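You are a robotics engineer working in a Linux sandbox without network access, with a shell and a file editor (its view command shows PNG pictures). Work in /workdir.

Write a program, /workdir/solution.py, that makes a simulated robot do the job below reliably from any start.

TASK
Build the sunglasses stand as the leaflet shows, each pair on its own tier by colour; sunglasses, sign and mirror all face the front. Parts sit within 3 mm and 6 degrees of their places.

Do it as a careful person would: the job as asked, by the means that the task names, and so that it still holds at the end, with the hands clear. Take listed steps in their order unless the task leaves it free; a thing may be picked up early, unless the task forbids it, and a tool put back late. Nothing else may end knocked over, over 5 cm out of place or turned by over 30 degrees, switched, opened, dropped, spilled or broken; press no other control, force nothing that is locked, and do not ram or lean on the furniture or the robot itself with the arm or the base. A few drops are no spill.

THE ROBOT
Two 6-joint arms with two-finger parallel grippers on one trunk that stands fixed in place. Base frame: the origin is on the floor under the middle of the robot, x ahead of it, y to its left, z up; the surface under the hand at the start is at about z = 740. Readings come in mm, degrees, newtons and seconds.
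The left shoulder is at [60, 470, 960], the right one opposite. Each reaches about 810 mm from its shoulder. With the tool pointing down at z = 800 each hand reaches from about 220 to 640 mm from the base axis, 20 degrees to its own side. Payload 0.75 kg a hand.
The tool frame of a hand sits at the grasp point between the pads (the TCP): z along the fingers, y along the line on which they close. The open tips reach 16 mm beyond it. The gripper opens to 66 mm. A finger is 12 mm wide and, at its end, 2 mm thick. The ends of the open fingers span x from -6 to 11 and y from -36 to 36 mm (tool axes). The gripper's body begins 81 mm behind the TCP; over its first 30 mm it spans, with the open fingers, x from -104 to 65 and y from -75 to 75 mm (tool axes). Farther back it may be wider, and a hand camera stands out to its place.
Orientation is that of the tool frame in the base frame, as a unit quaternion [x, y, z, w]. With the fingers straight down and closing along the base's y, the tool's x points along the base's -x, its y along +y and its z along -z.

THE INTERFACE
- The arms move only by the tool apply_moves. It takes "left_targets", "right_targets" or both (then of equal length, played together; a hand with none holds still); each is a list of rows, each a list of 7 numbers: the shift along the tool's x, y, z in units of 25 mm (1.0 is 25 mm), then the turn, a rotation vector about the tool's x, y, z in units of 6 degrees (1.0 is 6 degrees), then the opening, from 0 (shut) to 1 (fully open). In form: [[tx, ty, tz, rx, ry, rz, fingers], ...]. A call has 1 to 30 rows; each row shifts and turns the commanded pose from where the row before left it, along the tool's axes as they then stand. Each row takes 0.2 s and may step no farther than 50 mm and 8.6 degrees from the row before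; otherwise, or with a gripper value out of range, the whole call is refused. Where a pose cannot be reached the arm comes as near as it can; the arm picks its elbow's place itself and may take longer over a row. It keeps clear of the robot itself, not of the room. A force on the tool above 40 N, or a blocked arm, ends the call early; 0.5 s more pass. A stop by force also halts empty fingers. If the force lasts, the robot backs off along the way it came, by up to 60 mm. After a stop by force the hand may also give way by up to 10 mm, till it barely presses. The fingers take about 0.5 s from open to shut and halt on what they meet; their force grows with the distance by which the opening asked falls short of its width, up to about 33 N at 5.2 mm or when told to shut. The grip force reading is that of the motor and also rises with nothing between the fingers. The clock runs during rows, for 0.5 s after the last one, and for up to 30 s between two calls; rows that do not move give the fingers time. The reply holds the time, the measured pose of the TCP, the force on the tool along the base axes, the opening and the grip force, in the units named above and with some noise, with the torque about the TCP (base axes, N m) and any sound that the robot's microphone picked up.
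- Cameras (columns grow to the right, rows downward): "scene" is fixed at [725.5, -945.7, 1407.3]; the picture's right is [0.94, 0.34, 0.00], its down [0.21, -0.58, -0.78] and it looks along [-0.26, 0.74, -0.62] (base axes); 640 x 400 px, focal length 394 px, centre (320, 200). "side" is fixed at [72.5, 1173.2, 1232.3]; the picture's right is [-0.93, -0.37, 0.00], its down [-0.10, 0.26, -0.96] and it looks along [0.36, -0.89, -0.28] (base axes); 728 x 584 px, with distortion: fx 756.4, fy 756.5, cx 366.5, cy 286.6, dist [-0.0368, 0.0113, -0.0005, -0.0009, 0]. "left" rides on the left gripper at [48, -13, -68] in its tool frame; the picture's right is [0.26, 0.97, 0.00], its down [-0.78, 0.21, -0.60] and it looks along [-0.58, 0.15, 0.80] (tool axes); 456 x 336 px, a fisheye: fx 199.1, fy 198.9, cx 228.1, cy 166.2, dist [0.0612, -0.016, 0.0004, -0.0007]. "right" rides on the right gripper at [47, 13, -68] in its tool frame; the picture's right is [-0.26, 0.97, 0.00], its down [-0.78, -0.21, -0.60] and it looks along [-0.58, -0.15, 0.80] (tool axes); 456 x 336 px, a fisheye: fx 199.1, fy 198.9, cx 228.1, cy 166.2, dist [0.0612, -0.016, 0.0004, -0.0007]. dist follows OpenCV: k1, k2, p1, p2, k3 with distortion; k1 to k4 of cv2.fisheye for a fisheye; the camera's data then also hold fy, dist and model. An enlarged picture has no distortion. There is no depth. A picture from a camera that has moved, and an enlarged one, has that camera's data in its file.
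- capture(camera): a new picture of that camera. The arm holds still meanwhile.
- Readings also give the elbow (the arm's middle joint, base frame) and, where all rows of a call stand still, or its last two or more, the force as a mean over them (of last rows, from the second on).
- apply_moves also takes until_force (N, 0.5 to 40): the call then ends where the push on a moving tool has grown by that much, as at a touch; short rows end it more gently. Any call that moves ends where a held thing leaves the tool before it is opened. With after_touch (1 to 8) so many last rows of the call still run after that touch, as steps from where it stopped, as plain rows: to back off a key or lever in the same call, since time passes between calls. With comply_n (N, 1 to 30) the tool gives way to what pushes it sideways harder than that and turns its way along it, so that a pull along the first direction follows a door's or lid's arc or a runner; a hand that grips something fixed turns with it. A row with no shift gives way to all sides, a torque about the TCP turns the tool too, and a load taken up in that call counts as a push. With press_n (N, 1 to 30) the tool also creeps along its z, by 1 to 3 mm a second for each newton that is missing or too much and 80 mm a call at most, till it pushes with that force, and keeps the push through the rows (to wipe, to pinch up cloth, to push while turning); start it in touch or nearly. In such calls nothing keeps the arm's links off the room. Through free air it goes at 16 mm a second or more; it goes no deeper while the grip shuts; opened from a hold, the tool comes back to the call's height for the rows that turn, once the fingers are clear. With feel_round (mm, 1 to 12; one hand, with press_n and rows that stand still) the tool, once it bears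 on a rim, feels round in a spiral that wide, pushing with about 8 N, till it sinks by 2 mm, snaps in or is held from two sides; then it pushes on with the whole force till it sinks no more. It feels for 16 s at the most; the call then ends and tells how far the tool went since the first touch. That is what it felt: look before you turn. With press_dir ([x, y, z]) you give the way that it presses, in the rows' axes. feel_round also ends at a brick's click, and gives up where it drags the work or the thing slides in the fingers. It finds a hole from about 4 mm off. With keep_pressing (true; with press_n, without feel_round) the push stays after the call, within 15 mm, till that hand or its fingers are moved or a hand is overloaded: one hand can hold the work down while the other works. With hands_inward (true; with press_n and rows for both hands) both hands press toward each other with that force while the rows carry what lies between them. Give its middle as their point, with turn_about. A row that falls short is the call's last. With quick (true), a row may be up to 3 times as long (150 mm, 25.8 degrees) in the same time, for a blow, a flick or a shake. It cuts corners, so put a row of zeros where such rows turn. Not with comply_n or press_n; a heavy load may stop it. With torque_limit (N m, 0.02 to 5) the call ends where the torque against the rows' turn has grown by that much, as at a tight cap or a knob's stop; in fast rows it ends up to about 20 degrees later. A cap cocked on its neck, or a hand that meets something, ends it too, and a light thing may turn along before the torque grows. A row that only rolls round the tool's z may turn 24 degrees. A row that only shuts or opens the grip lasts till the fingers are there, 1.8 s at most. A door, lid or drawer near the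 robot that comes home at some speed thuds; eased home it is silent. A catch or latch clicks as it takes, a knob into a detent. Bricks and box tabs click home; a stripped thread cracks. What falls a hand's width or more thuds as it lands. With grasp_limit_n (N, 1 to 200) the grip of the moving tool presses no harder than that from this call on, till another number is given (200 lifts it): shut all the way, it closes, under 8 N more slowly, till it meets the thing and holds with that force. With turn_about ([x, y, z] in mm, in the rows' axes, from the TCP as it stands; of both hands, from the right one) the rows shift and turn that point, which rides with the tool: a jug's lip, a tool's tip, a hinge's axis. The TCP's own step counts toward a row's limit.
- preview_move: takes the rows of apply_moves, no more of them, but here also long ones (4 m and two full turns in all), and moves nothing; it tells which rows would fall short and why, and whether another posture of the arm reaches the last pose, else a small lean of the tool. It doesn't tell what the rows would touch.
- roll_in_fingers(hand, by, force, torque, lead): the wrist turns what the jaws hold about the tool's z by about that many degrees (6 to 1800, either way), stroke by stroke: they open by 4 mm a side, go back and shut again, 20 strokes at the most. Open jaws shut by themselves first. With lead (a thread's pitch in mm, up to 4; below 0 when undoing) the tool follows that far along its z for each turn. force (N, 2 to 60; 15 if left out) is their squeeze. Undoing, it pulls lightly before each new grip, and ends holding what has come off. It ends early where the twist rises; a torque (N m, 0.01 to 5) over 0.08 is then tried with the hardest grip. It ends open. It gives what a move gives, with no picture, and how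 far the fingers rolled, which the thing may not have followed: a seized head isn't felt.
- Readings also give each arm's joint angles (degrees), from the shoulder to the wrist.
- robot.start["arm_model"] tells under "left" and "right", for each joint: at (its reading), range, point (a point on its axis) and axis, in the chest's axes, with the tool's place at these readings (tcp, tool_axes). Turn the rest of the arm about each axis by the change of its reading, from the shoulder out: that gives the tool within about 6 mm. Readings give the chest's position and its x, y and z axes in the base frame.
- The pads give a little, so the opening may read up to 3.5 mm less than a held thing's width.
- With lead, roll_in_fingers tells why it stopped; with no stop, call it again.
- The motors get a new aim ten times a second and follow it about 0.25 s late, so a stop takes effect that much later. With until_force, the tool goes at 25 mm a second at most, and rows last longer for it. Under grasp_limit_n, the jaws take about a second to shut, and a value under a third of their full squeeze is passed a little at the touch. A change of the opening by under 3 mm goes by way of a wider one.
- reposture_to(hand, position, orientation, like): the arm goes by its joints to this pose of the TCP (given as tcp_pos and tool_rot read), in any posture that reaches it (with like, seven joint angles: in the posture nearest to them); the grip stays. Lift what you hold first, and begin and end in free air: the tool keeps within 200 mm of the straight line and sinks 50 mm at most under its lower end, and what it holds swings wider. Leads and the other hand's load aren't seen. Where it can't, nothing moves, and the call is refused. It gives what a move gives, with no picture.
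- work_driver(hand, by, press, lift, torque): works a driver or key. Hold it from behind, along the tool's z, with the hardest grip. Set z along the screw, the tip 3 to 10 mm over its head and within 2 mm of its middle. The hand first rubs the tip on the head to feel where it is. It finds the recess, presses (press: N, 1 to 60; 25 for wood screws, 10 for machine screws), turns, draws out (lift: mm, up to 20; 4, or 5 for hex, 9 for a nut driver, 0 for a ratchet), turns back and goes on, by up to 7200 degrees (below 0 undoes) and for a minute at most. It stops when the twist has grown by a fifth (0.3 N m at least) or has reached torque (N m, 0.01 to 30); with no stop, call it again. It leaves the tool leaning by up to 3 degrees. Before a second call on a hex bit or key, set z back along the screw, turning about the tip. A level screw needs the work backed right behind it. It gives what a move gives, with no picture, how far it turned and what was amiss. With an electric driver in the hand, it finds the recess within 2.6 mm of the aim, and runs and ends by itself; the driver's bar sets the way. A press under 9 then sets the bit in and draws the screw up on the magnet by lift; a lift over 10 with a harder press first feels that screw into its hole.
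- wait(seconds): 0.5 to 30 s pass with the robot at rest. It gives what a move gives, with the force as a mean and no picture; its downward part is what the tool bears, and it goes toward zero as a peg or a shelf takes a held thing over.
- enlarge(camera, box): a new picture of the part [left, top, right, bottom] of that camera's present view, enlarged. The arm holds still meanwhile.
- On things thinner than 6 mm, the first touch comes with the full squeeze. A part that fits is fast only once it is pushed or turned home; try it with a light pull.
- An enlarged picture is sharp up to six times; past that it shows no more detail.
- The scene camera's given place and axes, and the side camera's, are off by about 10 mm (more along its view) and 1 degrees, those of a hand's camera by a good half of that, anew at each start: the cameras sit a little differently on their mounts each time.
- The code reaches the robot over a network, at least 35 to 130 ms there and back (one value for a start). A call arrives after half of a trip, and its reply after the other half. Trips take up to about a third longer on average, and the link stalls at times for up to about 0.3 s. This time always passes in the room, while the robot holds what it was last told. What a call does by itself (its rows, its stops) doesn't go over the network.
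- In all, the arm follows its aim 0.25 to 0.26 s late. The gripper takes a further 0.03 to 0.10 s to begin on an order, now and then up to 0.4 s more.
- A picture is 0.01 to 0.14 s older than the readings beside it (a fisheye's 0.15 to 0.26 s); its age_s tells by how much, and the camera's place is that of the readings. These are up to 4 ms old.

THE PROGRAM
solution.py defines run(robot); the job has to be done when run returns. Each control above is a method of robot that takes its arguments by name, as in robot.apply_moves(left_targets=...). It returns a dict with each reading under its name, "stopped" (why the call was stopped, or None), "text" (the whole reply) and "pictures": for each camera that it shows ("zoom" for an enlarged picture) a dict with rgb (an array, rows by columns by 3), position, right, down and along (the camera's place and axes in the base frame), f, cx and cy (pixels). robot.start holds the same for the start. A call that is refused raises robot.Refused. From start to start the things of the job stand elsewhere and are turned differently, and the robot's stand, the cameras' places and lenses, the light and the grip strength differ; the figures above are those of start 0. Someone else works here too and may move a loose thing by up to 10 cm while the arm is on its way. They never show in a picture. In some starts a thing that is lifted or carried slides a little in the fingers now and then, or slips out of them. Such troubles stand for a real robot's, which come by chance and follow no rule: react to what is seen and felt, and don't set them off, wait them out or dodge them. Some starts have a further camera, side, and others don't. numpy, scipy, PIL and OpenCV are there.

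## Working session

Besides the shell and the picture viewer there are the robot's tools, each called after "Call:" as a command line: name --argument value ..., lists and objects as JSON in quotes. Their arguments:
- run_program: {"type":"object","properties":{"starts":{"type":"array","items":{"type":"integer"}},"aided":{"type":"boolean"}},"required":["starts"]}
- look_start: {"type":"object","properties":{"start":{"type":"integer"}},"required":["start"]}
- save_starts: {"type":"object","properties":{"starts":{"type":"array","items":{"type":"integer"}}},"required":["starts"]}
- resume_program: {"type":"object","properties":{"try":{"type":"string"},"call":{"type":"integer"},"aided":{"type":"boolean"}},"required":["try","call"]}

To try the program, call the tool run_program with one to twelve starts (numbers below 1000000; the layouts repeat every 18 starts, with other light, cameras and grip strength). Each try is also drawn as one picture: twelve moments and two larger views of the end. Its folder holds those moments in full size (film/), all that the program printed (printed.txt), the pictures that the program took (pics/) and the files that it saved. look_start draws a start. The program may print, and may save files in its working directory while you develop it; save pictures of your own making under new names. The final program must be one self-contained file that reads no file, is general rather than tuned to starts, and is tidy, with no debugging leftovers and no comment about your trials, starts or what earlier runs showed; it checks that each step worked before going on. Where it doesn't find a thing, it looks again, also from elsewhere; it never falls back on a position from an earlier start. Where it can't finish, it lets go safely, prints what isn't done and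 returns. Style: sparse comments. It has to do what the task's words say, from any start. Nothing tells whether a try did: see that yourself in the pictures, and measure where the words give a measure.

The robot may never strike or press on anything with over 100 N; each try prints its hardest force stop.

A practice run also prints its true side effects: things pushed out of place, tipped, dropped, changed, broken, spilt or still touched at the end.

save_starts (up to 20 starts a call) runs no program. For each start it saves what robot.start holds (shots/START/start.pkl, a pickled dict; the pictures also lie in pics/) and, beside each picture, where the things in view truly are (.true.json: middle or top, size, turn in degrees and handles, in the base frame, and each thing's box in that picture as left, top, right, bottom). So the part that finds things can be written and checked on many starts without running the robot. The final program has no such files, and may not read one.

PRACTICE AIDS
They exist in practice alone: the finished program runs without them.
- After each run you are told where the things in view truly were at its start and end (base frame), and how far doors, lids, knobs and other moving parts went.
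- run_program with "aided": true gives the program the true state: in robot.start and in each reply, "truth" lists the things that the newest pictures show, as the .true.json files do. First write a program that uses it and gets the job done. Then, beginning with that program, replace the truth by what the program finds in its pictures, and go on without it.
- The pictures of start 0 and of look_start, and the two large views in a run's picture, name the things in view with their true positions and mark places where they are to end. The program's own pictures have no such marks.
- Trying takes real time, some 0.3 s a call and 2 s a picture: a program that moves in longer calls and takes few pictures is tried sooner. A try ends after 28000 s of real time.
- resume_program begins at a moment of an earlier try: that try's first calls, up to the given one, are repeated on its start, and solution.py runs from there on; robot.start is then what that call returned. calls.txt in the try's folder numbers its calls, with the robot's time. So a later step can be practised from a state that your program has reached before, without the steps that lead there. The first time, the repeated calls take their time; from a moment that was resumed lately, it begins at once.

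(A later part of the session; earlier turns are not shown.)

```bash
cd /workdir; cat src/c_parts.py; cat dev/gl.py
```

```text
from b_shape import *  #D

# ---------------------------------------------------------------- the kit (front along -y, z = 0 where a part rests)


def plinth():
    shape = Shape().block(0, 0, 0, 22, 120, 172, 10, 0.3, BLACK).hole(0, -72, 22, 81, 5.9, ANY)
    return shape.block(0, 26, 22, 36, 24, 48, 2, 0.2, WALNUT).tenon(26, 36, 74, 12, 22, WALNUT).done()


def beam():
    shape = Shape().block(0, 0, 0, 12, 28, 160, 4, 0.3, OAK).block(0, 0, 12, 24, 24, 48, 2, 0.3, OAK)
    for y in (-65, 65):
        shape.tenon(y, 12, 21.3, 18, 7, OAK)
    return shape.hole(0, 0, 24, 12.9, 22.9, OAK).hole(0, 0, 0, 12.9, 22.9, OAK, -Z).done()


def temple_bar():
    shape = Shape().block(0, 0, 0, 10, 166, 24, 0.8, 0.8, OAK).hole(0, 0, 10, 18.6, 7.6, OAK)
    for x in (-79.5, 79.5):
        shape.block(x, 0, 10, 17, 7, 24, 0.8, 0.8, OAK)
    return shape.hole(0, 0, 0, 18.6, 7.6, OAK, -Z).done()


def grooved_bar():
    shape = Shape().block(0, 0, 0, 10, 120, 24, 0.8, 0.8, WALNUT).hole(0, 0, 10, 18.6, 7.6, WALNUT)
    for y in (-8.8, 8.8):
        shape.block(0, y, 10, 15, 120, 6.4, 0.8, 0.8, WALNUT)
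    return shape.hole(0, 0, 0, 18.6, 7.6, WALNUT, -Z).done()


def post():
    shape = Shape().block(0, 0, 0, 54, 24, 48, 2, 0.2, WALNUT).tenon(0, 54, 92, 12, 22, WALNUT)
    return shape.hole(0, 0, 0, 12.9, 22.9, WALNUT, -Z).done()


def cap():
    shape = Shape().block(0, 0, 0, 53.5, 51.7, 37.7, 2.3, 0.1, OAK).hole(0, 0, 53.5, 36.8, 6.8, OAK)
    return shape.hole(0, 0, 0, 12.9, 22.9, OAK, -Z).done()


def sunglasses(half, power, tint, sweep=0.0):
    shape = Shape(0.25).rod((-7, 0, half + 8), (7, 0, half + 8), 6, 8, 1.4, tint)
    for k in (-1, 1):
        rims = [oval(0, 0, 30.7 - inset, half - inset, power) for inset in (1.4, 3.3)]
        outer, inner = (p + [k * 36.5, 0, half] + sweep * np.outer((k * p[:, 0]).clip(0) * p[:, 2].clip(0), Z + k * X)
                        for p in rims)
        shape.plate(outer, 6, 1.4, tint)
        for face in (Y, -Y):
            shape.loop(inner + 1.6 * face, -1, face, 1.4, tint)
        shape.rod((k * 65, 0, half + 11), (k * 71.8, 0, half + 11), 6, 10, 1.4, tint, True)
        shape.rod((k * 69.5, 3, half + 11), (k * 69.5, 96, half + 11), 3.2, 8, 1.3, tint)
        shape.rod((k * 69.5, 96, half + 11), (k * 69.5, 133, 1.5), 3.2, 8, 1.3, tint, True)
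    return shape.done()


def sign():
    shape = Shape().block(0, 0, -10, 28, 80, 5, 0.2, 0.2, RED, False)
    shape.loop(oval(0, 14.5, 37.2, 11.2, 2, 0.1) - 2.6 * Y, 0, -Y, 0, RED, -1)
    for z, tint in ((1.5, RED), (7, WHITE), (22, WHITE), (27, RED)):
        shape.patch(np.array([0, -2.5, z]), 40 * X, 0.1 * Z, -Y, tint)
    for x in (-38.7, 38.7):
        shape.patch(np.array([x, -2.5, 14]), 0.1 * X, 14 * Z, -Y, RED)
    return shape.patch(np.array([0, 2.5, 14]), 40 * X, 14 * Z, Y, RED).done()


def mirror():
    shape = Shape().plate(oval(0, 31, 49, 30, 2, 15), 6.2, 1, WALNUT).box(pose((0, 0, -5)), (36, 6, 10))
    shape.loop(oval(0, 31, 45.3, 26.2, 2, 12) - 3.1 * Y, 0, -Y, 0, WALNUT, -1)
    shape.spots += [[*p, *Z, WALNUT] for p in np.linspace((-35, 0, 62), (35, 0, 62), 8)]
    for face, tint in ((-Y, GLASS), (Y, WALNUT)):
        shape.patch(31 * Z + 3.1 * face, 40 * X, 24 * Z, face, tint)
    return shape.done()


def holder():
    return Shape().block(0, 0, 0, 18, 110.3, 80, 6, 0.5, WHITE).done()


def leaflet(width=426, height=303, lean=29.7):
    shape, board = Shape(), pose((0, 0, 2), spin(0, -lean))
    up, back = board[:3, 2], board[:3, 1]
    shape.box(board @ pose((0, 2, height / 2)), (width, 4, height)).box(pose((0, 85, 60)), (width, 60, 120))
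    rim = app(board, oval(0, height / 2, width / 2, height / 2, 2, 0.1))
    for p, t in zip(rim, unit(np.roll(rim, -1, 0) - np.roll(rim, 1, 0))):
        shape.edges.append([*p, *t, *-back, *-back, 0, ANY, -1])
    shape.patch(app(board, [0, 0, height / 2]), 0.63 * width * X, 0.62 * height * up, -back, PRINT)
    halo = app(board, oval(0, height / 2, width / 2 + 14, height / 2 + 14, 2, 10))
    shape.spots += [[*p, *-back, BLANK] for p in halo[::2] if p[2] > 0]
    return shape.done(False)


SHAPES = {"plinth": plinth(), "beam": beam(), "temple bar": temple_bar(), "grooved bar": grooved_bar(),
          "post": post(), "cap": cap(), "sign": sign(), "mirror": mirror(), "holder": holder(), "leaflet": leaflet(),
          "yellow sunglasses": sunglasses(21.5, 3.3, YELLOW), "teal sunglasses": sunglasses(20.8, 2, TEAL, 0.005),
          "pink sunglasses": sunglasses(23.2, 2, PINK)}
COUNT = {kind: 3 if kind in ("beam", "temple bar", "grooved bar", "post") else 1 for kind in SHAPES}
HOLDER_TOP = 18.0
TABS = {"sign": np.array([40, 2.5]), "mirror": np.array([18, 3])}
SLOTS = {"sign": pose((0, -25, HOLDER_TOP)), "mirror": pose((0, 25, HOLDER_TOP))}


def leaflet_steps():
    """Each step's part, the earlier step whose part takes it, its place there and how deep it goes in."""
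    steps, core, top = [("plinth", 0, (0, 0, 0), 0), ("sign", 0, (0, -72, 22), 10)], 0, np.array([0, 26, 36])
    for colour in ("yellow", "teal", "pink"):
        n = len(steps)
        steps += [("beam", core, top, 38), ("temple bar", n, (0, 65, 12), 9), ("grooved bar", n, (0, -65, 12), 9),
                  (colour + " sunglasses", n + 2, (0, 0, 10), 5), ("post", core, top + 24 * Z, 14)]
        core, top = n + 4, 54 * Z
    return steps + [("cap", core, top, 38), ("mirror", core + 1, (0, 0, 53.5), 10)]


STEPS = leaflet_steps()
from off import *
for d in sorted(glob.glob('/workdir/runs/%s*'%sys.argv[1])):
    run=os.path.basename(d); S=state(run); print(run)
    for c in('yellow','teal','pink'):
        out=[];last=None
        for l in S['looks']:
            g=[p for p in l['parts'] if p[0].startswith(c) and p[3] and p[4][0]>.42 and p[4][1]>150]
            if not g: continue
            b=min([p for p in l['parts'] if p[0]=='grooved bar' and p[3]],key=lambda p:norm((p[1]-g[0][1])[:3,3]))
            m=g[0][1][:3,:3].T@(g[0][1]-b[1])[:3,3]; n=sum(p[3] for p in l['parts']); out.append((n,m[:2]))
        print('  %-6s'%c,' '.join('%s%d:%.1f,%.1f'%(dbg.short(STEPS[n-1][0])[:2],n,*np.median([m for k,m in out if k==n][-3:],0)) for n in sorted({k for k,_ in out})))
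```

```bash
cd /workdir; cat src/e_arm.py; for s in 191 192 193 190; do python dev/gl.py 033_start$s 2>&1 | tail -30 || true; done
```

```text
from d_vision import *  #D
import dbg  #D

# ---------------------------------------------------------------- arms

JOINTS = [0, 1, 3, 4, 5, 6]
OFFSET, FLEX, BASE, LOCAL, MOUNT = slice(0, 6), slice(6, 12), slice(12, 18), slice(18, 24), slice(24, 30)
CALIBRATION = 30
LOCAL_DOUBT = np.array([1.0, 1.0, 1.0, 0.17, 0.17, 0.17])
FRICTION, DRAG = np.array([0.12, 0.15, 0.3, 0.1, 0.15, 0.12]), np.array([0, 0.085, 0, 0, 0, 0])
GIVE = np.array([0.16, 0.16, 0.145, 0.5, 0.5, 0.5])
OPEN, PINCH = 66.0, np.array([3.3, 0, 12])


def camera_pose(shot):
    axes = np.array([shot["right"], shot["down"], shot["along"]]).T
    return pose(shot["position"], Rotation.from_matrix(axes).as_matrix())


def fingers(width, top=-14.0, grow=0.8):
    """The two tapering fingers in the tool's frame."""
    shape, solids = Shape(), []
    for side in (-1, 1):
        tip = np.array([[-1.65, 0, 16], [8.35, 0, 16], [8.35, 1.67, 16], [-1.65, 1.67, 16]])
        root = np.array([[-12.2, 2.9, -14], [14.3, 2.9, -14], [14.3, 14.9, -14], [-12.2, 14.9, -14]])
        tip, root = ((ring + Y * width / 2) * [1, side, 1] for ring in (tip, tip + (root - tip) * (16 - top) / 30))
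        normals = side * unit(np.cross(root - tip, np.roll(tip, -1, 0) - tip))
        for i in range(4):
            shape.line(tip[i], root[i], normals[i - 1], normals[i], 0, BLACK, gap=0.7)
            shape.line(tip[i], tip[(i + 1) % 4], normals[i], Z, 0, BLACK, gap=0.7)
        solids.append(np.r_[np.c_[normals, (normals * tip).sum(1)], [[0, 0, 1, 16], [0, 0, -1, -top]]])
    shape.edges, shape.spots, shape.centre = np.array(shape.edges), np.zeros((0, 7)), np.zeros(3)
    shape.core, shape.screen = np.array(solids) - [0, 0, 0, 0.2], np.array(solids) + [0, 0, 0, grow]
    return shape


class Arm:
    """One arm: its kinematics, as read and as calibrated, and its moves."""

    def __init__(self, robot, name):
        self.robot, self.name, self.side = robot, name, 1 if name == "left" else -1
        model = robot.start["arm_model"][name]
        points, at = np.array(model["point"]), model["at"]
        upper = (points[3] - points[1]) @ spin(2, heading(points[5] - points[1])) @ spin(1, at[1])
        self.shoulder, self.limits = points[1] + robot.start["chest position"], np.array(model["range"])[JOINTS]
        self.limits[1, 1] += 1.5  # the stretched arm sags past its command
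        self.crook = np.degrees(np.arctan2(upper[0], upper[2]))
        self.lengths = norm(upper), norm(points[5] - points[3]), norm(model["tcp"] - points[5])
        self.cal, self.held, self.opening = np.zeros(CALIBRATION), None, OPEN
        self.read(robot.start)
        self.strain, self.bias = np.zeros(6), np.zeros(6)
        self.command, self.adrift = self.aim(self.q, 0), True
        self.lens = robot.start["pictures"][name]
        self.mount = inv(self.fk(self.q)) @ camera_pose(self.lens)
        self.white = Picture(self.lens).white

    def chain(self, q):
        """The tool's pose, and each joint's place and axis."""
        q = np.moveaxis(np.asarray(q, float), -1, 0)
        waist = spin(2, q[0])
        elbow = self.shoulder + self.lengths[0] * (waist @ spin(1, q[1] + self.crook))[..., 2]
        fore = waist @ spin(1, q[1] + q[2] - 90) @ spin(0, q[3])
        wrist = elbow + self.lengths[1] * fore[..., 0]
        R = fore @ spin(1, q[4] + 90) @ spin(2, q[5])
        shoulder = np.broadcast_to(self.shoulder, elbow.shape)
        axes = waist[..., 2], waist[..., 1], waist[..., 1], fore[..., 0], fore[..., 1], R[..., 2]
        places = shoulder, shoulder, elbow, wrist, wrist, wrist
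        return pose(wrist + self.lengths[2] * R[..., 2], R), np.stack(places, -2), np.stack(axes, -2)

    def fk(self, q):
        return self.chain(q)[0]

    def ik(self, T):
        a, b, c = self.lengths
        wrist = T[..., :3, 3] - c * T[..., :3, 2] - self.shoulder
        far = norm(wrist, axis=-1)
        rise = np.degrees(np.arccos(wrist[..., 2] / far))
        lean, bend = (np.degrees(np.arccos(np.clip(v, -1, 1))) for v in (
            (a * a + far * far - b * b) / (2 * a * far), (far * far - a * a - b * b) / (2 * a * b)))
        q = [heading(wrist), rise - lean - self.crook, bend + self.crook]
        R = np.swapaxes(spin(2, q[0]) @ spin(1, q[1] + q[2] - 90), -1, -2) @ T[..., :3, :3]
        wrist_angles = np.degrees([np.arctan2(R[..., 1, 2], -R[..., 2, 2]), np.arccos(np.clip(R[..., 0, 2], -1, 1)),
                                   np.arctan2(R[..., 0, 1], -R[..., 0, 0])])
        return np.stack([*q, *wrist_angles], -1)

    def weight(self, q):
        """The torque of the arm's own weight on each joint, in N m."""
        T, places, axes = self.chain(q)
        elbow, wrist, tcp = places[..., 2, :], places[..., 3, :], T[..., :3, 3]
        loads = ((7.8, 0.3 * self.shoulder + 0.7 * elbow, 1), (3.1, 0.65 * elbow + 0.35 * wrist, 2),
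                 (4.0, 0.2 * elbow + 0.8 * wrist, 3), (7.6, 0.6 * wrist + 0.4 * tcp, 4))
        return sum((np.cross(centre[..., None, :] - places, -load * Z) * axes).sum(-1) * (np.arange(6) <= joint)
                   for load, centre, joint in loads) / 1000

    def error(self, q):
        return self.cal[OFFSET] + self.cal[FLEX] * self.weight(q)

    def footing(self):
        return pose(self.shoulder) @ nudge(self.cal[BASE]) @ pose(-self.shoulder)

    def tool(self, q=None):
        """Where the tool truly is when the joints read q."""
        q = self.q if q is None else q
        return self.footing() @ self.fk(q + self.error(q)) @ nudge(self.cal[LOCAL])

    def joints(self, T):
        """What the joints read when the tool truly is at T."""
        q = self.ik(inv(self.footing()) @ T @ inv(nudge(self.cal[LOCAL])))
        return q - self.error(q - self.cal[OFFSET])

    def eye(self):
        return self.mount @ nudge(self.cal[MOUNT])

    def camera(self):
        return self.tool() @ self.eye()

    def sensitivity(self):
        """How the camera moves in the base frame with each number of the calibration."""
        T, places, axes = self.chain(self.q + self.error(self.q))
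        turns = np.r_[np.radians(np.cross(places, axes)).T, axes.T]
        return np.c_[turns, turns * self.weight(self.q), adjoint(pose(self.shoulder)), adjoint(T),
                     adjoint(T @ self.mount)]

    def ease(self, q):
        """How far, in degrees, a posture is from the joints' ends, a stretched elbow and a straight wrist."""
        end = np.minimum(q - self.limits[:, 0], self.limits[:, 1] - q).min(-1)
        awkward = np.minimum(q - [-100, -90, self.crook + 18, -125, 14, -180], [100, 90, 168, 125, 180, 180] - q)
        return np.minimum(awkward.min(-1), np.minimum(end - 1, 4 * (end - 3)))

    def read(self, reply):
        R = Rotation.from_quat(reply[self.name + "_tool_rot"]).as_matrix()
        self.q = self.ik(pose(reply[self.name + "_tcp_pos"], R))
        self.width, self.force = reply[self.name + "_grip_width"], np.array(reply[self.name + "_force"])

    def play(self, commands, rest=1, **options):
        """Sends the command through these joint angles, each at its pace; tells why it was stopped, if it was."""
        rows, here, q = [], self.fk(self.command), self.command
        for goal, pace in commands:
            way = self.fk(np.linspace(q, goal, 9))
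            steps = inv(way[:-1]) @ way[1:]
            size = 8 * max(norm(steps[:, :3, 3], axis=1).max() / 44, norm(rotvec(steps), axis=1).max() / 7.6)
            for T in self.fk(np.linspace(q, goal, int(size / pace) + 2)[1:]):
                rows.append([*(twist(inv(here) @ T) / [25, 25, 25, 6, 6, 6]), self.opening / OPEN])
                here = T
            q = goal
        rows += [[0, 0, 0, 0, 0, 0, self.opening / OPEN]] * rest
        for i in range(0, len(rows), 30):
            targets = {self.name + "_targets": np.array(rows[i:i + 30]).tolist()}
            reply = self.robot.apply_moves(**targets, **options)
            self.read(reply)
            if reply["stopped"] or "short by" in reply["text"]:
                dbg.log("STOP", reply["stopped"], [s for s in reply["text"].split("\n") if "short" in s])  #D
                self.command, self.adrift = self.aim(self.q, 0), True
                return reply["stopped"] or "a row fell short"
        self.command = q
        return None

    def anchor(self):
        """Rows only shift the command, so it is set outright whenever it is not known."""
        T, self.adrift = self.fk(self.command), False
        readings = self.command * [-self.side, 1, 1, -self.side, 1, -self.side]
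        try:
            self.read(self.robot.reposture_to(hand=self.name, position=T[:3, 3].tolist(),
                                              orientation=Rotation.from_matrix(T[:3, :3]).as_quat().tolist(),
                                              like=np.insert(readings, 2, 0).tolist()))
        except self.robot.Refused:
            self.adrift = True

    def aim(self, q, strain):
        """The command that brings the readings to q, against each joint's sag and friction."""
        load = self.weight(q)
        return q + self.bias - GIVE * load + (FRICTION + DRAG * abs(load)) * strain

    def move(self, path, pace=1.0, push=None):
        """Moves the readings through these postures; with push, in touch, it ends bearing down with so many newtons."""
        commands, q, strain = [], self.q, self.strain
        start, sent = self.q, self.command  #D
        for goal in path:
            wanted = np.where(abs(goal - q) > 0.06, np.sign(goal - q), strain)
            if (wanted != strain)[1:3].any() and (pace < 1 or not commands):
                commands.append((self.aim(q, np.where(wanted == strain, wanted, 0.7 * wanted)), max(pace, 0.5)))
            commands.append((self.aim(goal, wanted), pace))
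            before, q, strain = q, goal, wanted
        if push:
            T, places, axes = self.chain(q)
            torque = (np.cross(T[:3, 3] - places, -push * Z) * axes).sum(1) / 1000
            commands.append((self.aim(q, strain) + GIVE * torque, pace))
        stopped = self.play(commands)
        went = self.q - before
        self.strain = np.where(abs(went) > 0.25, np.sign(went), strain)
        if push is None and not stopped:
            self.bias += (0.7 if self.adrift else 0.25) * (self.command - self.aim(self.q, self.strain))
        dbg.moved(self, start, sent, path)  #D
        return stopped

    def relax(self):
        self.strain = np.zeros(6)
        self.play([(self.aim(self.q, 0), 0.5)])

    def jaws(self, opening, **options):
        self.opening = opening
        return self.play([], rest=2, **options)

    def zoom(self, points, margin=0.04):
        """An enlarged picture that shows these points of the base frame."""
        cam = app(inv(self.camera()), points)
        xy = np.clip(cam[:, :2] / np.maximum(cam[:, 2:], 1), [-1.3, -1.05], [1.3, 1.0])
        low, high = xy.min(0) - margin, xy.max(0) + margin
        rim = lattice(*np.linspace(low, high, 5).T)
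        lens = self.lens
        K = np.array([[lens["f"], 0, lens["cx"]], [0, lens["fy"], lens["cy"]], [0, 0, 1]])
        uv = cv2.fisheye.distortPoints(rim[None], K, np.array(lens["dist"]))[0].reshape(5, 5, 2)
        box = [uv[0, :, 0].max(), uv[:, 0, 1].max(), uv[-1, :, 0].min(), uv[:, -1, 1].min()]
        return self.enlarge(box)

    def enlarge(self, box):
        size = np.array(self.lens["rgb"].shape[1::-1])
        low = np.clip(box[:2], 0, size - 60)
        box = np.r_[low, np.clip(box[2:], low + 60, size)]
        shot = self.robot.enlarge(camera=self.name, box=[int(v) for v in box])["pictures"]["zoom"]
        dbg.SHOT[0] += 1  #D
        pic = Picture(shot, self.white)
        pic.mask_dark(moved(fingers(self.width, -60, 3).screen, inv(self.eye())))
        return pic
033_start191
  yellow ye6:0.8,-0.9 po7:1.2,-1.4 be8:1.4,-1.6 tb9:1.4,-0.7 gb10:0.9,-1.9 te11:1.0,-1.4 po12:1.0,-1.2
  teal   te11:1.8,-0.3 po12:1.7,-0.8 be13:2.0,-0.5 tb14:1.8,-0.5 pi16:2.0,-0.6 po17:2.0,-0.9 mi19:2.2,-0.0
  pink   pi16:0.8,0.1 po17:0.4,-0.3 ca18:-0.0,-0.7 mi19:0.4,-0.4
033_start192
  yellow ye6:1.0,-0.4 po7:1.5,-0.2 be8:1.2,-0.6 tb9:1.4,-0.5 gb10:1.8,-0.0 te11:1.6,-1.0 po12:1.5,-1.1 mi19:4.1,-0.6
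  teal   te11:1.8,-0.2 po12:0.5,-1.4 be13:0.4,-1.4 tb14:0.9,-1.5 gb15:0.3,-0.7 pi16:-0.1,-0.3 mi19:-1.0,0.5
  pink   pi16:-1.0,-0.2 po17:-1.5,-0.5 ca18:-1.2,-0.3 mi19:-1.2,-0.3
033_start193
  yellow ye6:0.1,0.4 po7:0.5,-0.0 be8:0.5,-0.1 tb9:0.7,0.0 gb10:0.5,-0.6 te11:0.6,-0.8 po12:0.6,-0.9
  teal   te11:0.6,-1.5 po12:0.2,-0.4 be13:0.3,0.1 tb14:-0.0,-0.3 gb15:0.1,-0.2 pi16:0.0,-0.4 po17:0.0,-0.8 mi19:0.8,0.0
  pink   pi16:1.3,0.8 ca18:0.3,0.6 mi19:0.5,0.8
033_start190
  yellow ye6:-0.7,0.6 po7:-0.2,0.3 be8:-0.3,0.3 tb9:-0.2,0.6 te11:-0.7,0.7 po12:-0.8,0.3 tb14:0.4,1.5 mi19:0.2,0.4
  teal   te11:-0.4,-1.3 po12:-0.3,-0.9 be13:-0.2,-1.0 tb14:-0.2,-0.8 gb15:-0.3,-0.4 pi16:-0.2,-0.6 po17:-0.2,-1.0 mi19:-0.3,-1.0
  pink   pi16:-0.9,-0.1 po17:-0.9,-0.7 ca18:-1.0,-0.5 mi19:0.2,-0.6
```

```bash
cd /workdir/runs; for d in 031_* 033_*; do echo $d; grep -a -E "GRASP .*sunglasses|  lay|RESULT .*sunglasses|RESEAT" $d/log.txt | awk '/GRASP/{g=$0} /  lay/{l=$0} /RESULT/{print g; print "    ", l, "=>", $0; g=""}' | grep -v '^$' | sed -E 's/sunglasses//; s/ +/ /g' | cut -c1-200; done | head -150
```

```text
031_start162
 275 GRASP yellow left 15 [337.9 263.1 740. ] tilt -0.0 skew 0 at [ 0. 0. 29.5]
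 300 lay [-0.3 -0.6 2.5 0.1 -0.1 0.1] => 302 RESULT yellow True 0.59 0.66 [-0.1 0.5 0.1 0.1 -0.5 0.3]
 435 GRASP teal left 17 [349.9 407.7 740. ] tilt 18.0 skew 0 at [ 0. 0. 29.]
 453 lay [ 0.4 -0.4 1.7 -0.3 -0.4 0.1] => 455 RESULT teal True 0.54 0.52 [ 0.8 0.1 0.4 -0.5 -0.3 0.6]
 616 GRASP pink left 18 [428.7 201.4 740. ] tilt 27.0 skew 0 at [ 0. 0. 31.]
 638 lay [-0.1 0.1 1. -0.2 -0.3 -0.1] => 642 RESULT pink True 0.53 0.48 [ 0.3 0.6 -0.2 -0.1 -0.5 0.2]
031_start164
 269 GRASP yellow left 15 [363.3 404.4 740.1] tilt 0.0 skew 0 at [ 0. 0. 29.5]
 296 lay [-0.2 0. 1.1 -0.2 -0.1 -0.2] => 299 RESULT yellow True 0.56 0.65 [-0.3 0.6 -0.3 -0.6 -0.5 0. ]
 415 GRASP teal left 15 [386.7 243.6 740. ] tilt 0.0 skew 0 at [ 0. 0. 29.]
 445 lay [-0.3 -0.1 0.8 -0. 0.1 -0.1] => 449 RESULT teal True 0.60 0.65 [-0.5 0.9 0.5 -0.3 0. 0. ]
 638 GRASP pink left 45 [530.8 187. 739.8] tilt 9.0 skew 0 at [ 0. 0. 31.]
 666 lay [0.2 0.4 0.6 0.1 0.1 0.1] => 669 RESULT pink True 0.55 0.55 [ 0.5 0.4 -0.1 -0. 0.2 -0. ]
031_start166
 238 GRASP yellow left 45 [340. 368. 740.] tilt 9.0 skew 0 at [ 0. 0. 29.5]
 269 lay [-0.5 -0.4 1.2 -0.1 0.2 -0.2] => 273 RESULT yellow True 0.56 0.59 [-0.5 0. 0.2 -0.1 -0. 0. ]
 386 GRASP teal left 45 [264.6 207.9 740. ] tilt 9.0 skew 0 at [ 0. 0. 29.]
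 425 lay [ 0.1 -0.2 1.7 0.2 -0.1 -0.1] => 430 RESULT teal True 0.58 0.50 [-1.3 -0.7 0.6 0.1 0.1 -0.4]
 573 GRASP pink left 49 [445. 165.2 740. ] tilt 45.0 skew 0 at [ 0. 0. 31.]
 610 lay [ 0. 0.5 2.3 0.2 0. -0.1] => 614 RESULT pink True 0.56 0.53 [ 0.1 0.3 0.2 -0.6 0.1 0.4]
031_start167
 259 GRASP yellow left 45 [302.9 280.2 740. ] tilt 9.0 skew 0 at [ 0. 0. 29.5]
 282 lay [-0.4 -0.4 2. -0.2 0.1 0.1] => 285 RESULT yellow True 0.58 0.61 [-1.5 -0.3 0.5 -2.2 -0.8 -0.1]
 407 GRASP teal left 46 [316.4 105. 740.1] tilt 18.0 skew 0 at [ 0. 0. 29.]
 428 lay [-0.1 0.3 0.7 -0.1 0.1 0. ] => 432 RESULT teal True 0.55 0.60 [-3.3 -0.6 0.2 -0.1 0.6 -0.6]
 428 lay [-0.1 0.3 0.7 -0.1 0.1 0. ] => 434 RESULT teal True 0.55 0.60 [-3.1 -0.6 0.2 -0.5 0.1 -0.5]
 453 lay [-0.2 -0.4 1.7 -0.2 0. -0.1] => 456 RESULT teal True 0.53 0.58 [-0.1 -0.4 0.1 -0.2 0.7 0.2]
 622 GRASP pink left 47 [503.8 83.4 740. ] tilt 27.0 skew 0 at [ 0. 0. 31.]
 648 lay [-0.4 0.3 2.2 -0. 0.2 -0.1] => 651 RESULT pink True 0.54 0.50 [ 1. 0.4 0.2 -0.6 -0.3 0.1]
031_start168
 280 GRASP yellow left 45 [354. 263.4 740.1] tilt 9.0 skew 0 at [ 0. 0. 29.5]
 303 lay [-0.4 -0.2 1.1 -0. 0.7 0. ] => 306 RESULT yellow True 0.56 0.66 [-0.3 -0.3 0.7 -0.3 0. 0.4]
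 420 GRASP teal left 48 [415.6 400.7 740. ] tilt 36.0 skew 0 at [ 0. 0. 29.]
 448 lay [ 0.5 -0.5 1.8 -0. -0.2 0.3] => 451 RESULT teal True 0.57 0.58 [ 0.7 -0.6 0.8 -0.3 0.2 0. ]
 624 GRASP pink left 11 [514.6 133.4 739.9] tilt -36.0 skew 0 at [ 0. 0. 31.]
 652 lay [-0. 0.1 0.9 0.3 0.2 -0. ] => 659 RESULT pink True 0.64 0.59 [ 1.1 0.3 0.1 -0.2 0.1 -0.4]
031_start170
 263 GRASP yellow left 17 [335.2 283. 740. ] tilt 18.0 skew 0 at [ 0. 0. 29.5]
 283 lay [ 0.3 0.2 2.4 0.2 -0.4 0.1] => 285 RESULT yellow True 0.63 0.60 [ 0.3 0.2 -0.1 0.1 -1.5 0.1]
 394 GRASP teal right 15 [290.5 57.6 740.1] tilt 0.0 skew 0 at [ 0. 0. 29.]
 418 lay [-0.4 -0.3 1.4 -0. 0.3 -0.3] => 420 RESULT teal True 0.61 0.57 [-0.6 -0.1 0.9 -0.2 0.2 -0.7]
 586 GRASP pink right 17 [483.4 -80.9 740. ] tilt 18.0 skew 0 at [ 0. 0. 31.]
 621 lay [ 0.1 0.5 1.1 0.1 -0.2 -0.1] => 624 RESULT pink True 0.56 0.54 [ 0.5 0.6 0.3 -0.5 -0.2 -0.2]
031_start172
 367 GRASP yellow left 44 [453.4 314.4 740.2] tilt 0.0 skew 0 at [ 0. 0. 29.5]
 389 lay [ 0.4 -0.6 0.7 0. 0. -0.1] => 393 RESULT yellow True 0.59 0.64 [-0.1 -0.2 0.4 0.2 -0.3 -0.1]
 492 GRASP teal left 15 [406.9 350.7 740. ] tilt 0.0 skew 0 at [ 0. 0. 29.]
 516 lay [-0.3 0.2 1.9 -0.2 -0.3 0. ] => 519 RESULT teal True 0.54 0.58 [ 1.2 0.7 0.4 -0.3 -0.4 0.8]
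 699 GRASP pink left 44 [570.4 416.9 740. ] tilt -0.0 skew 0 at [ 0. 0. 31.]
 724 lay [-0.4 0.3 2. 0. -0. 0. ] => 727 RESULT pink True 0.60 0.53 [-0.2 0.5 0.4 0.1 -0.6 0. ]
031_start174
 285 GRASP yellow left 44 [291.4 374.7 740. ] tilt 0.0 skew 0 at [ 0. 0. 29.5]
 307 lay [-0.3 0.6 2.4 0.3 -0.3 0. ] => 310 RESULT yellow True 0.54 0.57 [-1.2 0.9 1.1 -1.4 -1.4 -0.1]
 431 GRASP teal left 15 [426.3 211.7 740. ] tilt 0.0 skew 0 at [ 0. 0. 29.]
 452 lay [ 0.4 -0. 0.9 0.3 -0.5 0.3] => 455 RESULT teal True 0.55 0.57 [-1.1 0.5 0.5 -0.5 -0.2 -0. ]
 620 GRASP pink left 16 [454.4 476.1 740. ] tilt 9.0 skew 0 at [ 0. 0. 31.]
 648 lay [ 0.5 0.4 0.6 0.1 -0.2 -0.3] => 652 RESULT pink True 0.52 0.50 [ 0.6 0.2 -0.1 -0.3 -0.8 -0.6]
031_start176
 265 GRASP yellow left 46 [330.8 398. 740. ] tilt 18.0 skew 0 at [ 0. 0. 29.5]
 286 lay [-0. 0.6 1.3 0.2 -0.2 0. ] => 289 RESULT yellow True 0.60 0.51 [-0. 1.1 0.5 -0.7 -0.4 -0.2]
 411 GRASP teal left 47 [296.1 216. 740. ] tilt 27.0 skew 0 at [ 0. 0. 29.]
 435 lay [-0.4 -0.6 1.3 0.1 -0.6 0.1] => 438 RESULT teal True 0.59 0.48 [-0.7 -0.8 0.9 -1.2 -1.1 -0.3]
 574 GRASP pink left 11 [505.7 185.5 739.9] tilt -36.0 skew 0 at [ 0. 0. 31.]
 615 lay [-0.3 0.5 1.4 0.2 0. 0.2] => 619 RESULT pink True 0.49 0.50 [ 1.1 0.1 0.6 -0.3 0. -0.1]
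031_start179
 268 GRASP yellow left 45 [357.3 285.4 740. ] tilt 9.0 skew 0 at [ 0. 0. 29.5]
 288 lay [-0.5 0. 1.4 -0.2 0.3 -0.3] => 291 RESULT yellow True 0.57 0.60 [-0.6 0.1 0.5 -1. 0.2 -0.2]
 402 GRASP teal left 46 [310.6 91. 740.2] tilt 18.0 skew 0 at [ 0. 0. 29.]
 427 lay [ 0.4 -0.2 2.2 0.3 0. -0.2] => 430 RESULT teal True 0.49 0.52 [ 1.3 -1.4 0.4 -2.2 -1. 0. ]
 427 lay [ 0.4 -0.2 2.2 0.3 0. -0.2] => 432 RESULT teal True 0.62 0.52 [ 1.8 -2.9 0.8 -4.2 -3.7 -0.2]
 462 lay [ 0.5 0.2 1.8 -0.1 -0. 0.1] => 465 RESULT teal True 0.49 0.52 [ 0.9 0.1 0.4 -1.7 -0.3 0.5]
 651 GRASP pink left 47 [507.4 53.1 740. ] tilt 27.0 skew 0 at [ 0. 0. 31.]
 676 lay [0.1 0.2 1.6 0.1 0. 0. ] => 680 RESULT pink True 0.49 0.49 [ 0.4 0.2 0.4 -0.5 -0.1 0.1]
033_start181
 262 GRASP yellow left 13 [396.2 404.9 740. ] tilt -18.0 skew 0 at [ 0. 0. 29.5]
 286 lay [ 0.5 0. 2.2 0.1 -0.3 -0. ] => 289 RESULT yellow True 0.61 0.64 [ 0.7 -0.1 0.1 -0.1 0.4 -0.2]
 409 GRASP teal right 42 [293. 114.3 740.1] tilt -18.0 skew 0 at [ 0. 0. 29.]
 432 lay [-0. -0.4 1.1 -0.4 0.6 0.2] => 435 RESULT teal True 0.65 0.62 [-0. -0.3 0.6 -0.4 0.3 0. ]
 583 GRASP pink left 12 [520.7 183.7 740. ] tilt -27.0 skew 0 at [ 0. 0. 31.]
 610 lay [-0. 0.2 2.4 -0.1 0.1 0.2] => 613 RESULT pink True 0.59 0.54 [-2.4 0.3 0.1 -0.3 0.3 0.1]
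 610 lay [-0. 0.2 2.4 -0.1 0.1 0.2] => 615 RESULT pink True 0.62 0.54 [-2.2 0.2 -0.1 -0.2 0.4 -0. ]
 632 lay [ 0.5 0.4 2.5 0.2 -0.1 -0.1] => 635 RESULT pink True 0.58 0.55 [ 3.2 1. 0.1 -0.8 -0.8 1. ]
 632 lay [ 0.5 0.4 2.5 0.2 -0.1 -0.1] => 637 RESULT pink True 0.62 0.55 [ 3.2 1.2 -0.9 -0.7 -1. 1. ]
 649 lay [-0.8 0.1 0.9 -0.1 0.4 0. ] => 653 RESULT pink True 0.60 0.57 [ 0.7 -0.1 -0.4 -0.4 -0.7 -0.2]
033_start185
 245 GRASP yellow left 45 [301.6 280.7 740. ] tilt 9.0 skew 0 at [ 0. 0. 29.5]
 268 lay [-0.4 -0.3 0.9 -0.3 0.3 -0.1] => 271 RESULT yellow True 0.56 0.63 [-0.7 -0.2 -0.1 0.1 0.2 0.2]
 410 GRASP teal left 46 [316. 106.5 740.1] tilt 18.0 skew 0 at [ 0. 0. 29.]
 437 lay [-0.1 0.2 0.7 -0.1 -0.1 0.1] => 441 RESULT teal True 0.54 0.52 [-1.2 -0.3 1.1 -0.2 -0.5 0.5]
033_start187
 367 GRASP yellow left 46 [318.3 268.3 740.1] tilt 18.0 skew 0 at [ 0. 0. 29.5]
 406 lay [-0.1 -0.5 2.6 0.1 -0.5 0.3] => 410 RESULT yellow True 0.58 0.66 [-1.1 -0.7 0.5 -0.4 -0.6 0.9]
 604 GRASP teal right 44 [ 331.5 -618.8 740. ] tilt 0.0 skew 0 at [ 0. 0. 29.]
 637 lay [-0.1 -0.4 1.1 -0.2 -0.2 -0.1] => 640 RESULT teal True 0.55 0.59 [ 0.4 -1. 0.6 -0.5 0.4 -0.2]
 832 GRASP pink left 50 [453.1 194.3 740. ] tilt 54.0 skew 0 at [ 0. 0. 31.]
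 857 lay [ 0.2 0.7 2.1 -0.1 0.3 0.2] => 860 RESULT pink True 0.52 0.51 [-1.1 -0.1 -0.3 -0.1 0. 0.1]
033_start189
 288 GRASP yellow left 47 [297.5 457.5 740.1] tilt 27.0 skew 0 at [ 0. 0. 29.5]
 317 lay [-0.1 -0.7 1.4 -0.2 0.1 -0.1] => 321 RESULT yellow True 0.59 0.60 [ 0.4 -0.7 0.3 -0.3 0.5 -0.2]
 508 GRASP teal left 47 [288. 290.9 740. ] tilt 27.0 skew 0 at [ 0. 0. 29.]
 536 lay [-0.1 0.3 1.7 -0.1 0. 0.2] => 540 RESULT teal True 0.55 0.54 [ 0.1 -0.3 0.5 -0.3 0.6 -0. ]
 719 GRASP pink left 48 [457. 494.9 740. ] tilt 36.0 skew 0 at [ 0. 0. 31.]
 748 lay [ 0.1 -0. 1.4 -0.1 0.2 -0.1] => 753 RESULT pink True 0.57 0.52 [ 0.5 0.1 0.5 -0.4 0. 0. ]
033_start190
 289 GRASP yellow left 38 [451.8 315.2 740. ] tilt -54.0 skew 0 at [ 0. 0. 29.5]
 319 lay [-0. 0.6 1.3 -0. -0.2 0. ] => 323 RESULT yellow True 0.58 0.50 [-1. 0.7 0.8 -0. -0.2 -1.1]
 452 GRASP teal left 38 [299.2 135.5 740.1] tilt -54.0 skew 0 at [ 0. 0. 29.]
 482 lay [ 0.2 -0.4 1.7 -0.1 -0.2 0. ] => 486 RESULT teal True 0.61 0.52 [-0.8 -0.7 1.1 0.1 -0.3 -0.5]
 720 GRASP pink right 46 [ 437.1 -270.3 740. ] tilt 18.0 skew 0 at [ 0. 0. 31.]
 746 lay [-0.5 -0.4 1.9 -0. 0.3 -0.1] => 750 RESULT pink True 0.55 0.45 [-0.5 0.1 -0.4 0.1 0.5 -0.3]
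033_start191
 337 GRASP yellow left 46 [357.9 383.6 740. ] tilt 18.0 skew 0 at [ 0. 0. 29.5]
 363 lay [-0.1 -0.6 2.9 -0.3 0.2 -0.1] => 366 RESULT yellow True 0.60 0.67 [ 0.7 -0.6 0.3 -0.3 0.3 0.5]
 521 GRASP teal left 48 [458. 496.2 740. ] tilt 36.0 skew 0 at [ 0. 0. 29.]
 556 lay [ 0.5 0.1 2.2 -0.1 0.2 -0. ] => 559 RESULT teal True 0.57 0.59 [ 2.3 0.1 0.9 -0.5 0.6 0.3]
 556 lay [ 0.5 0.1 2.2 -0.1 0.2 -0. ] => 561 RESULT teal True 0.58 0.59 [ 2.2 0.1 0.8 -0.4 0.7 0.3]
 581 lay [ 0.7 0.5 2.8 -0.1 -0.2 0.1] => 584 RESULT teal True 0.57 0.58 [ 2.2 0.3 0.7 -0.3 0.4 -0.1]
 581 lay [ 0.7 0.5 2.8 -0.1 -0.2 0.1] => 586 RESULT teal True 0.57 0.58 [ 2.1 0.3 0.8 -0.4 0.5 0. ]
 604 lay [ 0.2 -0.4 2.1 -0. 0.1 -0.2] => 608 RESULT teal True 0.58 0.57 [ 1.7 -0.2 1.1 -0.6 0.3 -0.5]
 604 lay [ 0.2 -0.4 2.1 -0. 0.1 -0.2] => 610 RESULT teal True 0.57 0.57 [ 1.7 -0.1 0.7 -0.4 0.5 -0.5]
 622 lay [ 0.2 -0.2 2.2 -0.4 0.1 0.4] => 625 RESULT teal True 0.57 0.58 [ 1.9 -0.5 0.6 -0.5 0.3 0.6]
 622 lay [ 0.2 -0.2 2.2 -0.4 0.1 0.4] => 627 RESULT teal True 0.57 0.58 [ 1.9 -0.6 0.6 -0.4 0.5 0.8]
 654 lay [ 0.3 0.6 2.3 -0.1 -0.2 -0.1] => 657 RESULT teal True 0.56 0.59 [ 3. 1.7 1. -0.6 0.5 0. ]
 654 lay [ 0.3 0.6 2.3 -0.1 -0.2 -0.1] => 659 RESULT teal True 0.56 0.59 [ 2.9 1.8 0.8 -0.5 0.8 0.1]
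 671 lay [ 0.2 -0.3 2.3 -0.3 0. 0.4] => 674 RESULT teal True 0.56 0.59 [ 1.7 -0.9 0.7 -0.7 0.1 0.7]
 671 lay [ 0.2 -0.3 2.3 -0.3 0. 0.4] => 676 RESULT teal True 0.57 0.59 [ 1.7 -1. 0.6 -0.8 0.1 0.7]
 690 lay [-0.1 -0.7 1.7 0.1 -0.1 -0.1] => 694 RESULT teal True 0.59 0.60 [ 1.6 0. 0.8 -0.8 -0.1 0.2]
 690 lay [-0.1 -0.7 1.7 0.1 -0.1 -0.1] => 695 RESULT teal True 0.56 0.60 [ 1.6 -0.1 0.6 -0.9 0. 0.3]
 841 GRASP pink left 10 [499.2 191.6 739.9] tilt -45.0 skew 0 at [ 0. 0. 31.]
 866 lay [ 0.1 0.3 0.6 0.4 0.7 -0. ] => 869 RESULT pink True 0.61 0.61 [ 1.4 0.3 -0. -0.3 -0.1 -0.3]
033_start192
 338 GRASP yellow left 44 [292.6 374.1 740.3] tilt 0.0 skew 0 at [ 0. 0. 29.5]
 366 lay [-0.2 0.2 1.6 0.1 -0.6 0.1] => 369 RESULT yellow True 0.56 0.68 [ 0.7 0.4 -0.3 0.7 -0.4 0.8]
 496 GRASP teal left 44 [634.8 501.4 740.1] tilt -0.0 skew 0 at [ 0. 0. 29.]
 552 lay [-0.4 0.9 1.8 0.4 -0.2 -0.1] => 555 RESULT teal True 0.57 0.65 [ 0.4 1.7 0.3 0.6 0.1 -0.2]
 552 lay [-0.4 0.9 1.8 0.4 -0.2 -0.1] => 557 RESULT teal True 0.52 0.65 [ 0.8 1.4 0.2 -0.3 -0.2 0. ]
 575 lay [ 0.2 -0.2 0.4 0.2 0.1 -0.1] => 578 RESULT teal True 0.56 0.68 [ 1.8 0.2 0. 0.4 0.3 -0. ]
 575 lay [ 0.2 -0.2 0.4 0.2 0.1 -0.1] => 580 RESULT teal True 0.54 0.68 [ 2.4 -0.2 -0.2 -0.3 0.4 -0. ]
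 591 lay [-0.3 -0.6 1.4 -0.1 -0.4 0.2] => 594 RESULT teal True 0.57 0.68 [-0. -0.6 0.3 0.3 -0.2 -0.2]
 753 GRASP pink left 16 [465.7 452.4 740. ] tilt 9.0 skew 0 at [ 0. 0. 31.]
 779 lay [-0.6 0.1 0.8 -0.1 -0.2 -0.1] => 782 RESULT pink True 0.50 0.61 [-1.1 0.4 0.1 -0.3 -0.4 -0.2]
033_start193
 297 GRASP yellow left 47 [367.1 378. 740.2] tilt 27.0 skew 0 at [ 0. 0. 29.5]
 324 lay [-0.2 0.3 1.1 -0.2 -0.2 -0.4] => 327 RESULT yellow True 0.61 0.46 [ 0.2 0.3 0.5 -0.9 -0.5 -0.6]
 450 GRASP teal left 48 [284.5 189.5 740.1] tilt 36.0 skew 0 at [ 0. 0. 29.]
 495 lay [-0.1 -0.8 1.5 -0.4 0.5 0.4] => 497 RESULT teal True 0.54 0.51 [ 0.5 -1. 0.8 -0.4 0.5 0.3]
 642 GRASP pink left 9 [465. 145.1 739.9] tilt -54.0 skew 0 at [ 0. 0. 31.]
 674 lay [ 0.1 0.3 2.8 -0.1 0.1 0.2] => 678 RESULT pink True 0.62 0.58 [ 1.3 0.9 0.3 -0.5 -0.2 0.3]
```

```bash
cd /workdir; grep -n "PINCHES" -A22 src/g_plan.py | sed -n 1,75p
```

```text
136:PINCHES = {  # where the pads meet the part, the axis along which they close, the width there, and a cost
137-    "plinth": [((0, 8, 30), X, 24, 0), ((0, 20, 50), X, 12, 25), ((0, 26, 62), Y, 22, 29),
138-               *(((0, 26, 60), spin(1, roll)[:, 0], 15, 40) for roll in (-18, 18))],
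139-    "beam": [((0, 0, 7.5), X, 28, 0), ((0, 0, 19.5), Y, 48, 20), *pair(0, 42, 6.5, X, 28),
140-             *pair(8, 42, 6, Z, 12), *pair(-8, 42, 6, Z, 12), ((0, 0, 14), X, 28, ROUGH)],
141-    "temple bar": [*bar_pinches(7.5, 62), *pair(30, 0, 5, Z, 10), *pair(0, 7, 5, Z, 10),
142-                   *pair(79.5, 0, 17.6, X, 7, 150)],
143-    "grooved bar": [*bar_pinches(9, 50), *pair(30, 8, 7.5, Z, 15), *pair(-30, 8, 7.5, Z, 15), *pair(0, 8, 7.5, Z, 15)],
144-    "post": [((0, 0, 40), X, 24, 0), ((0, 0, 40), Y, 48, 6), ((0, 0, 74), X, 12, 20), ((0, 0, 74), Y, 22, 20),
145-             ((0, 0, 15), X, 24, ROUGH), ((0, 0, 15), Y, 48, ROUGH)],
146-    "cap": [((0, 0, 40), Y, 37.7, 0), ((0, 0, 40), X, 51.7, 8), ((0, 0, 22), Y, 37.7, ROUGH),
147-            ((0, 0, 22), X, 51.7, ROUGH), *pair(10, 0, 26.7, Z, 53.5), *pair(0, 5, 26.7, Z, 53.5)],
148-    "sign": [((0, 0, 19), Y, 5, 0), *pair(31, 0, 17, Y, 5), ((0, 0, -2), Y, 5, ROUGH),
149-             *pair(26, 2.5, 9, Z, 38), *pair(-26, 2.5, 9, Z, 38)],
150-    "mirror": [((0, 0, 50), Y, 6.2, 0), *pair(36, 0, 46, Y, 6.2), *pair(38, 0, 22, Y, 6.2),
151-               *pair(0, 2.5, -6, X, 36), *pair(28, 2.5, 31, Z, 62), *pair(-28, 2.5, 31, Z, 62)],
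152-    "yellow sunglasses": glasses_pinches(21.5), "teal sunglasses": glasses_pinches(21),
153-    "pink sunglasses": glasses_pinches(23)}
154-
155-
156-SKEWS = {"temple bar": {24: (20, 35, 44)}, "grooved bar": {24: (20, 35, 44)}, "beam": {28: (20, 35)},
157-         "post": {12: (20, 35), 24: (20,)}, "cap": {37.7: (20,)}}  # by the width between the pads
158-
--
166:        for (point, axis, width, cost), side, tilt in itertools.product(PINCHES[kind], (1, -1), range(-180, 180, 9)):
167-            down = Y if axis is Z else unit(axis[2] * axis - Z)
168-            skews = SKEWS.get(kind, {}).get(width, ()) * (26 < abs(tilt) < 55)
169-            grip = pose(point, np.c_[np.cross(side * axis, down), side * axis, down] @ spin(1, tilt)) @ pose(-PINCH)
170-            for skew in (0, *skews, *np.negative(skews)):
171-                rows.append((about(point, skew) @ grip, grip, width, min(width + 14 + 0.75 * abs(skew), OPEN), skew,
172-                             cost + 1.5 * abs(skew)))
173-        columns = [np.array(column) for column in zip(*rows)]
174-        poses, openings = columns[0], columns[3]
175-        own, hands = Obstacles([(SHAPES[kind], np.eye(4))], room=ROOM[:0]), np.array([spheres(o) for o in openings])
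176-        coming = behind(poses, np.array([[0], [15], [35]]))
177-        free = own.distance(app(coming, hands[..., :3]), hands[..., 3]).min(0) > 1
178-        self.poses, self.squared, self.widths, self.openings, self.skews, self.costs = (c[free] for c in columns)
179-        self.firm = (self.costs < ROUGH) & (self.skews == 0)
180-        lowest = (app(self.squared, hands[free, :, :3])[..., 2] - hands[free, :, 3]).min(1)
181-        self.upright = (self.squared[:, 2, 2] < -0.55) & (lowest > 0.5) & (kind not in SLOTS)
182-        points, bodies = (app(self.poses, p[None]) for p in (PINCH, -120 * Z))
183-        crossed = abs(self.poses[:, :3, 1] @ self.poses[:, :3, 1].T) < 0.5
184-        apart = norm(points - points[:, 0], axis=2) > 20
185-        self.shareable = (crossed | apart) & (norm(bodies - bodies[:, 0], axis=2) > 195)
186-
187-
188-def access(arm, T, openings, obstacles, rise, margin=0, away=raised):
```

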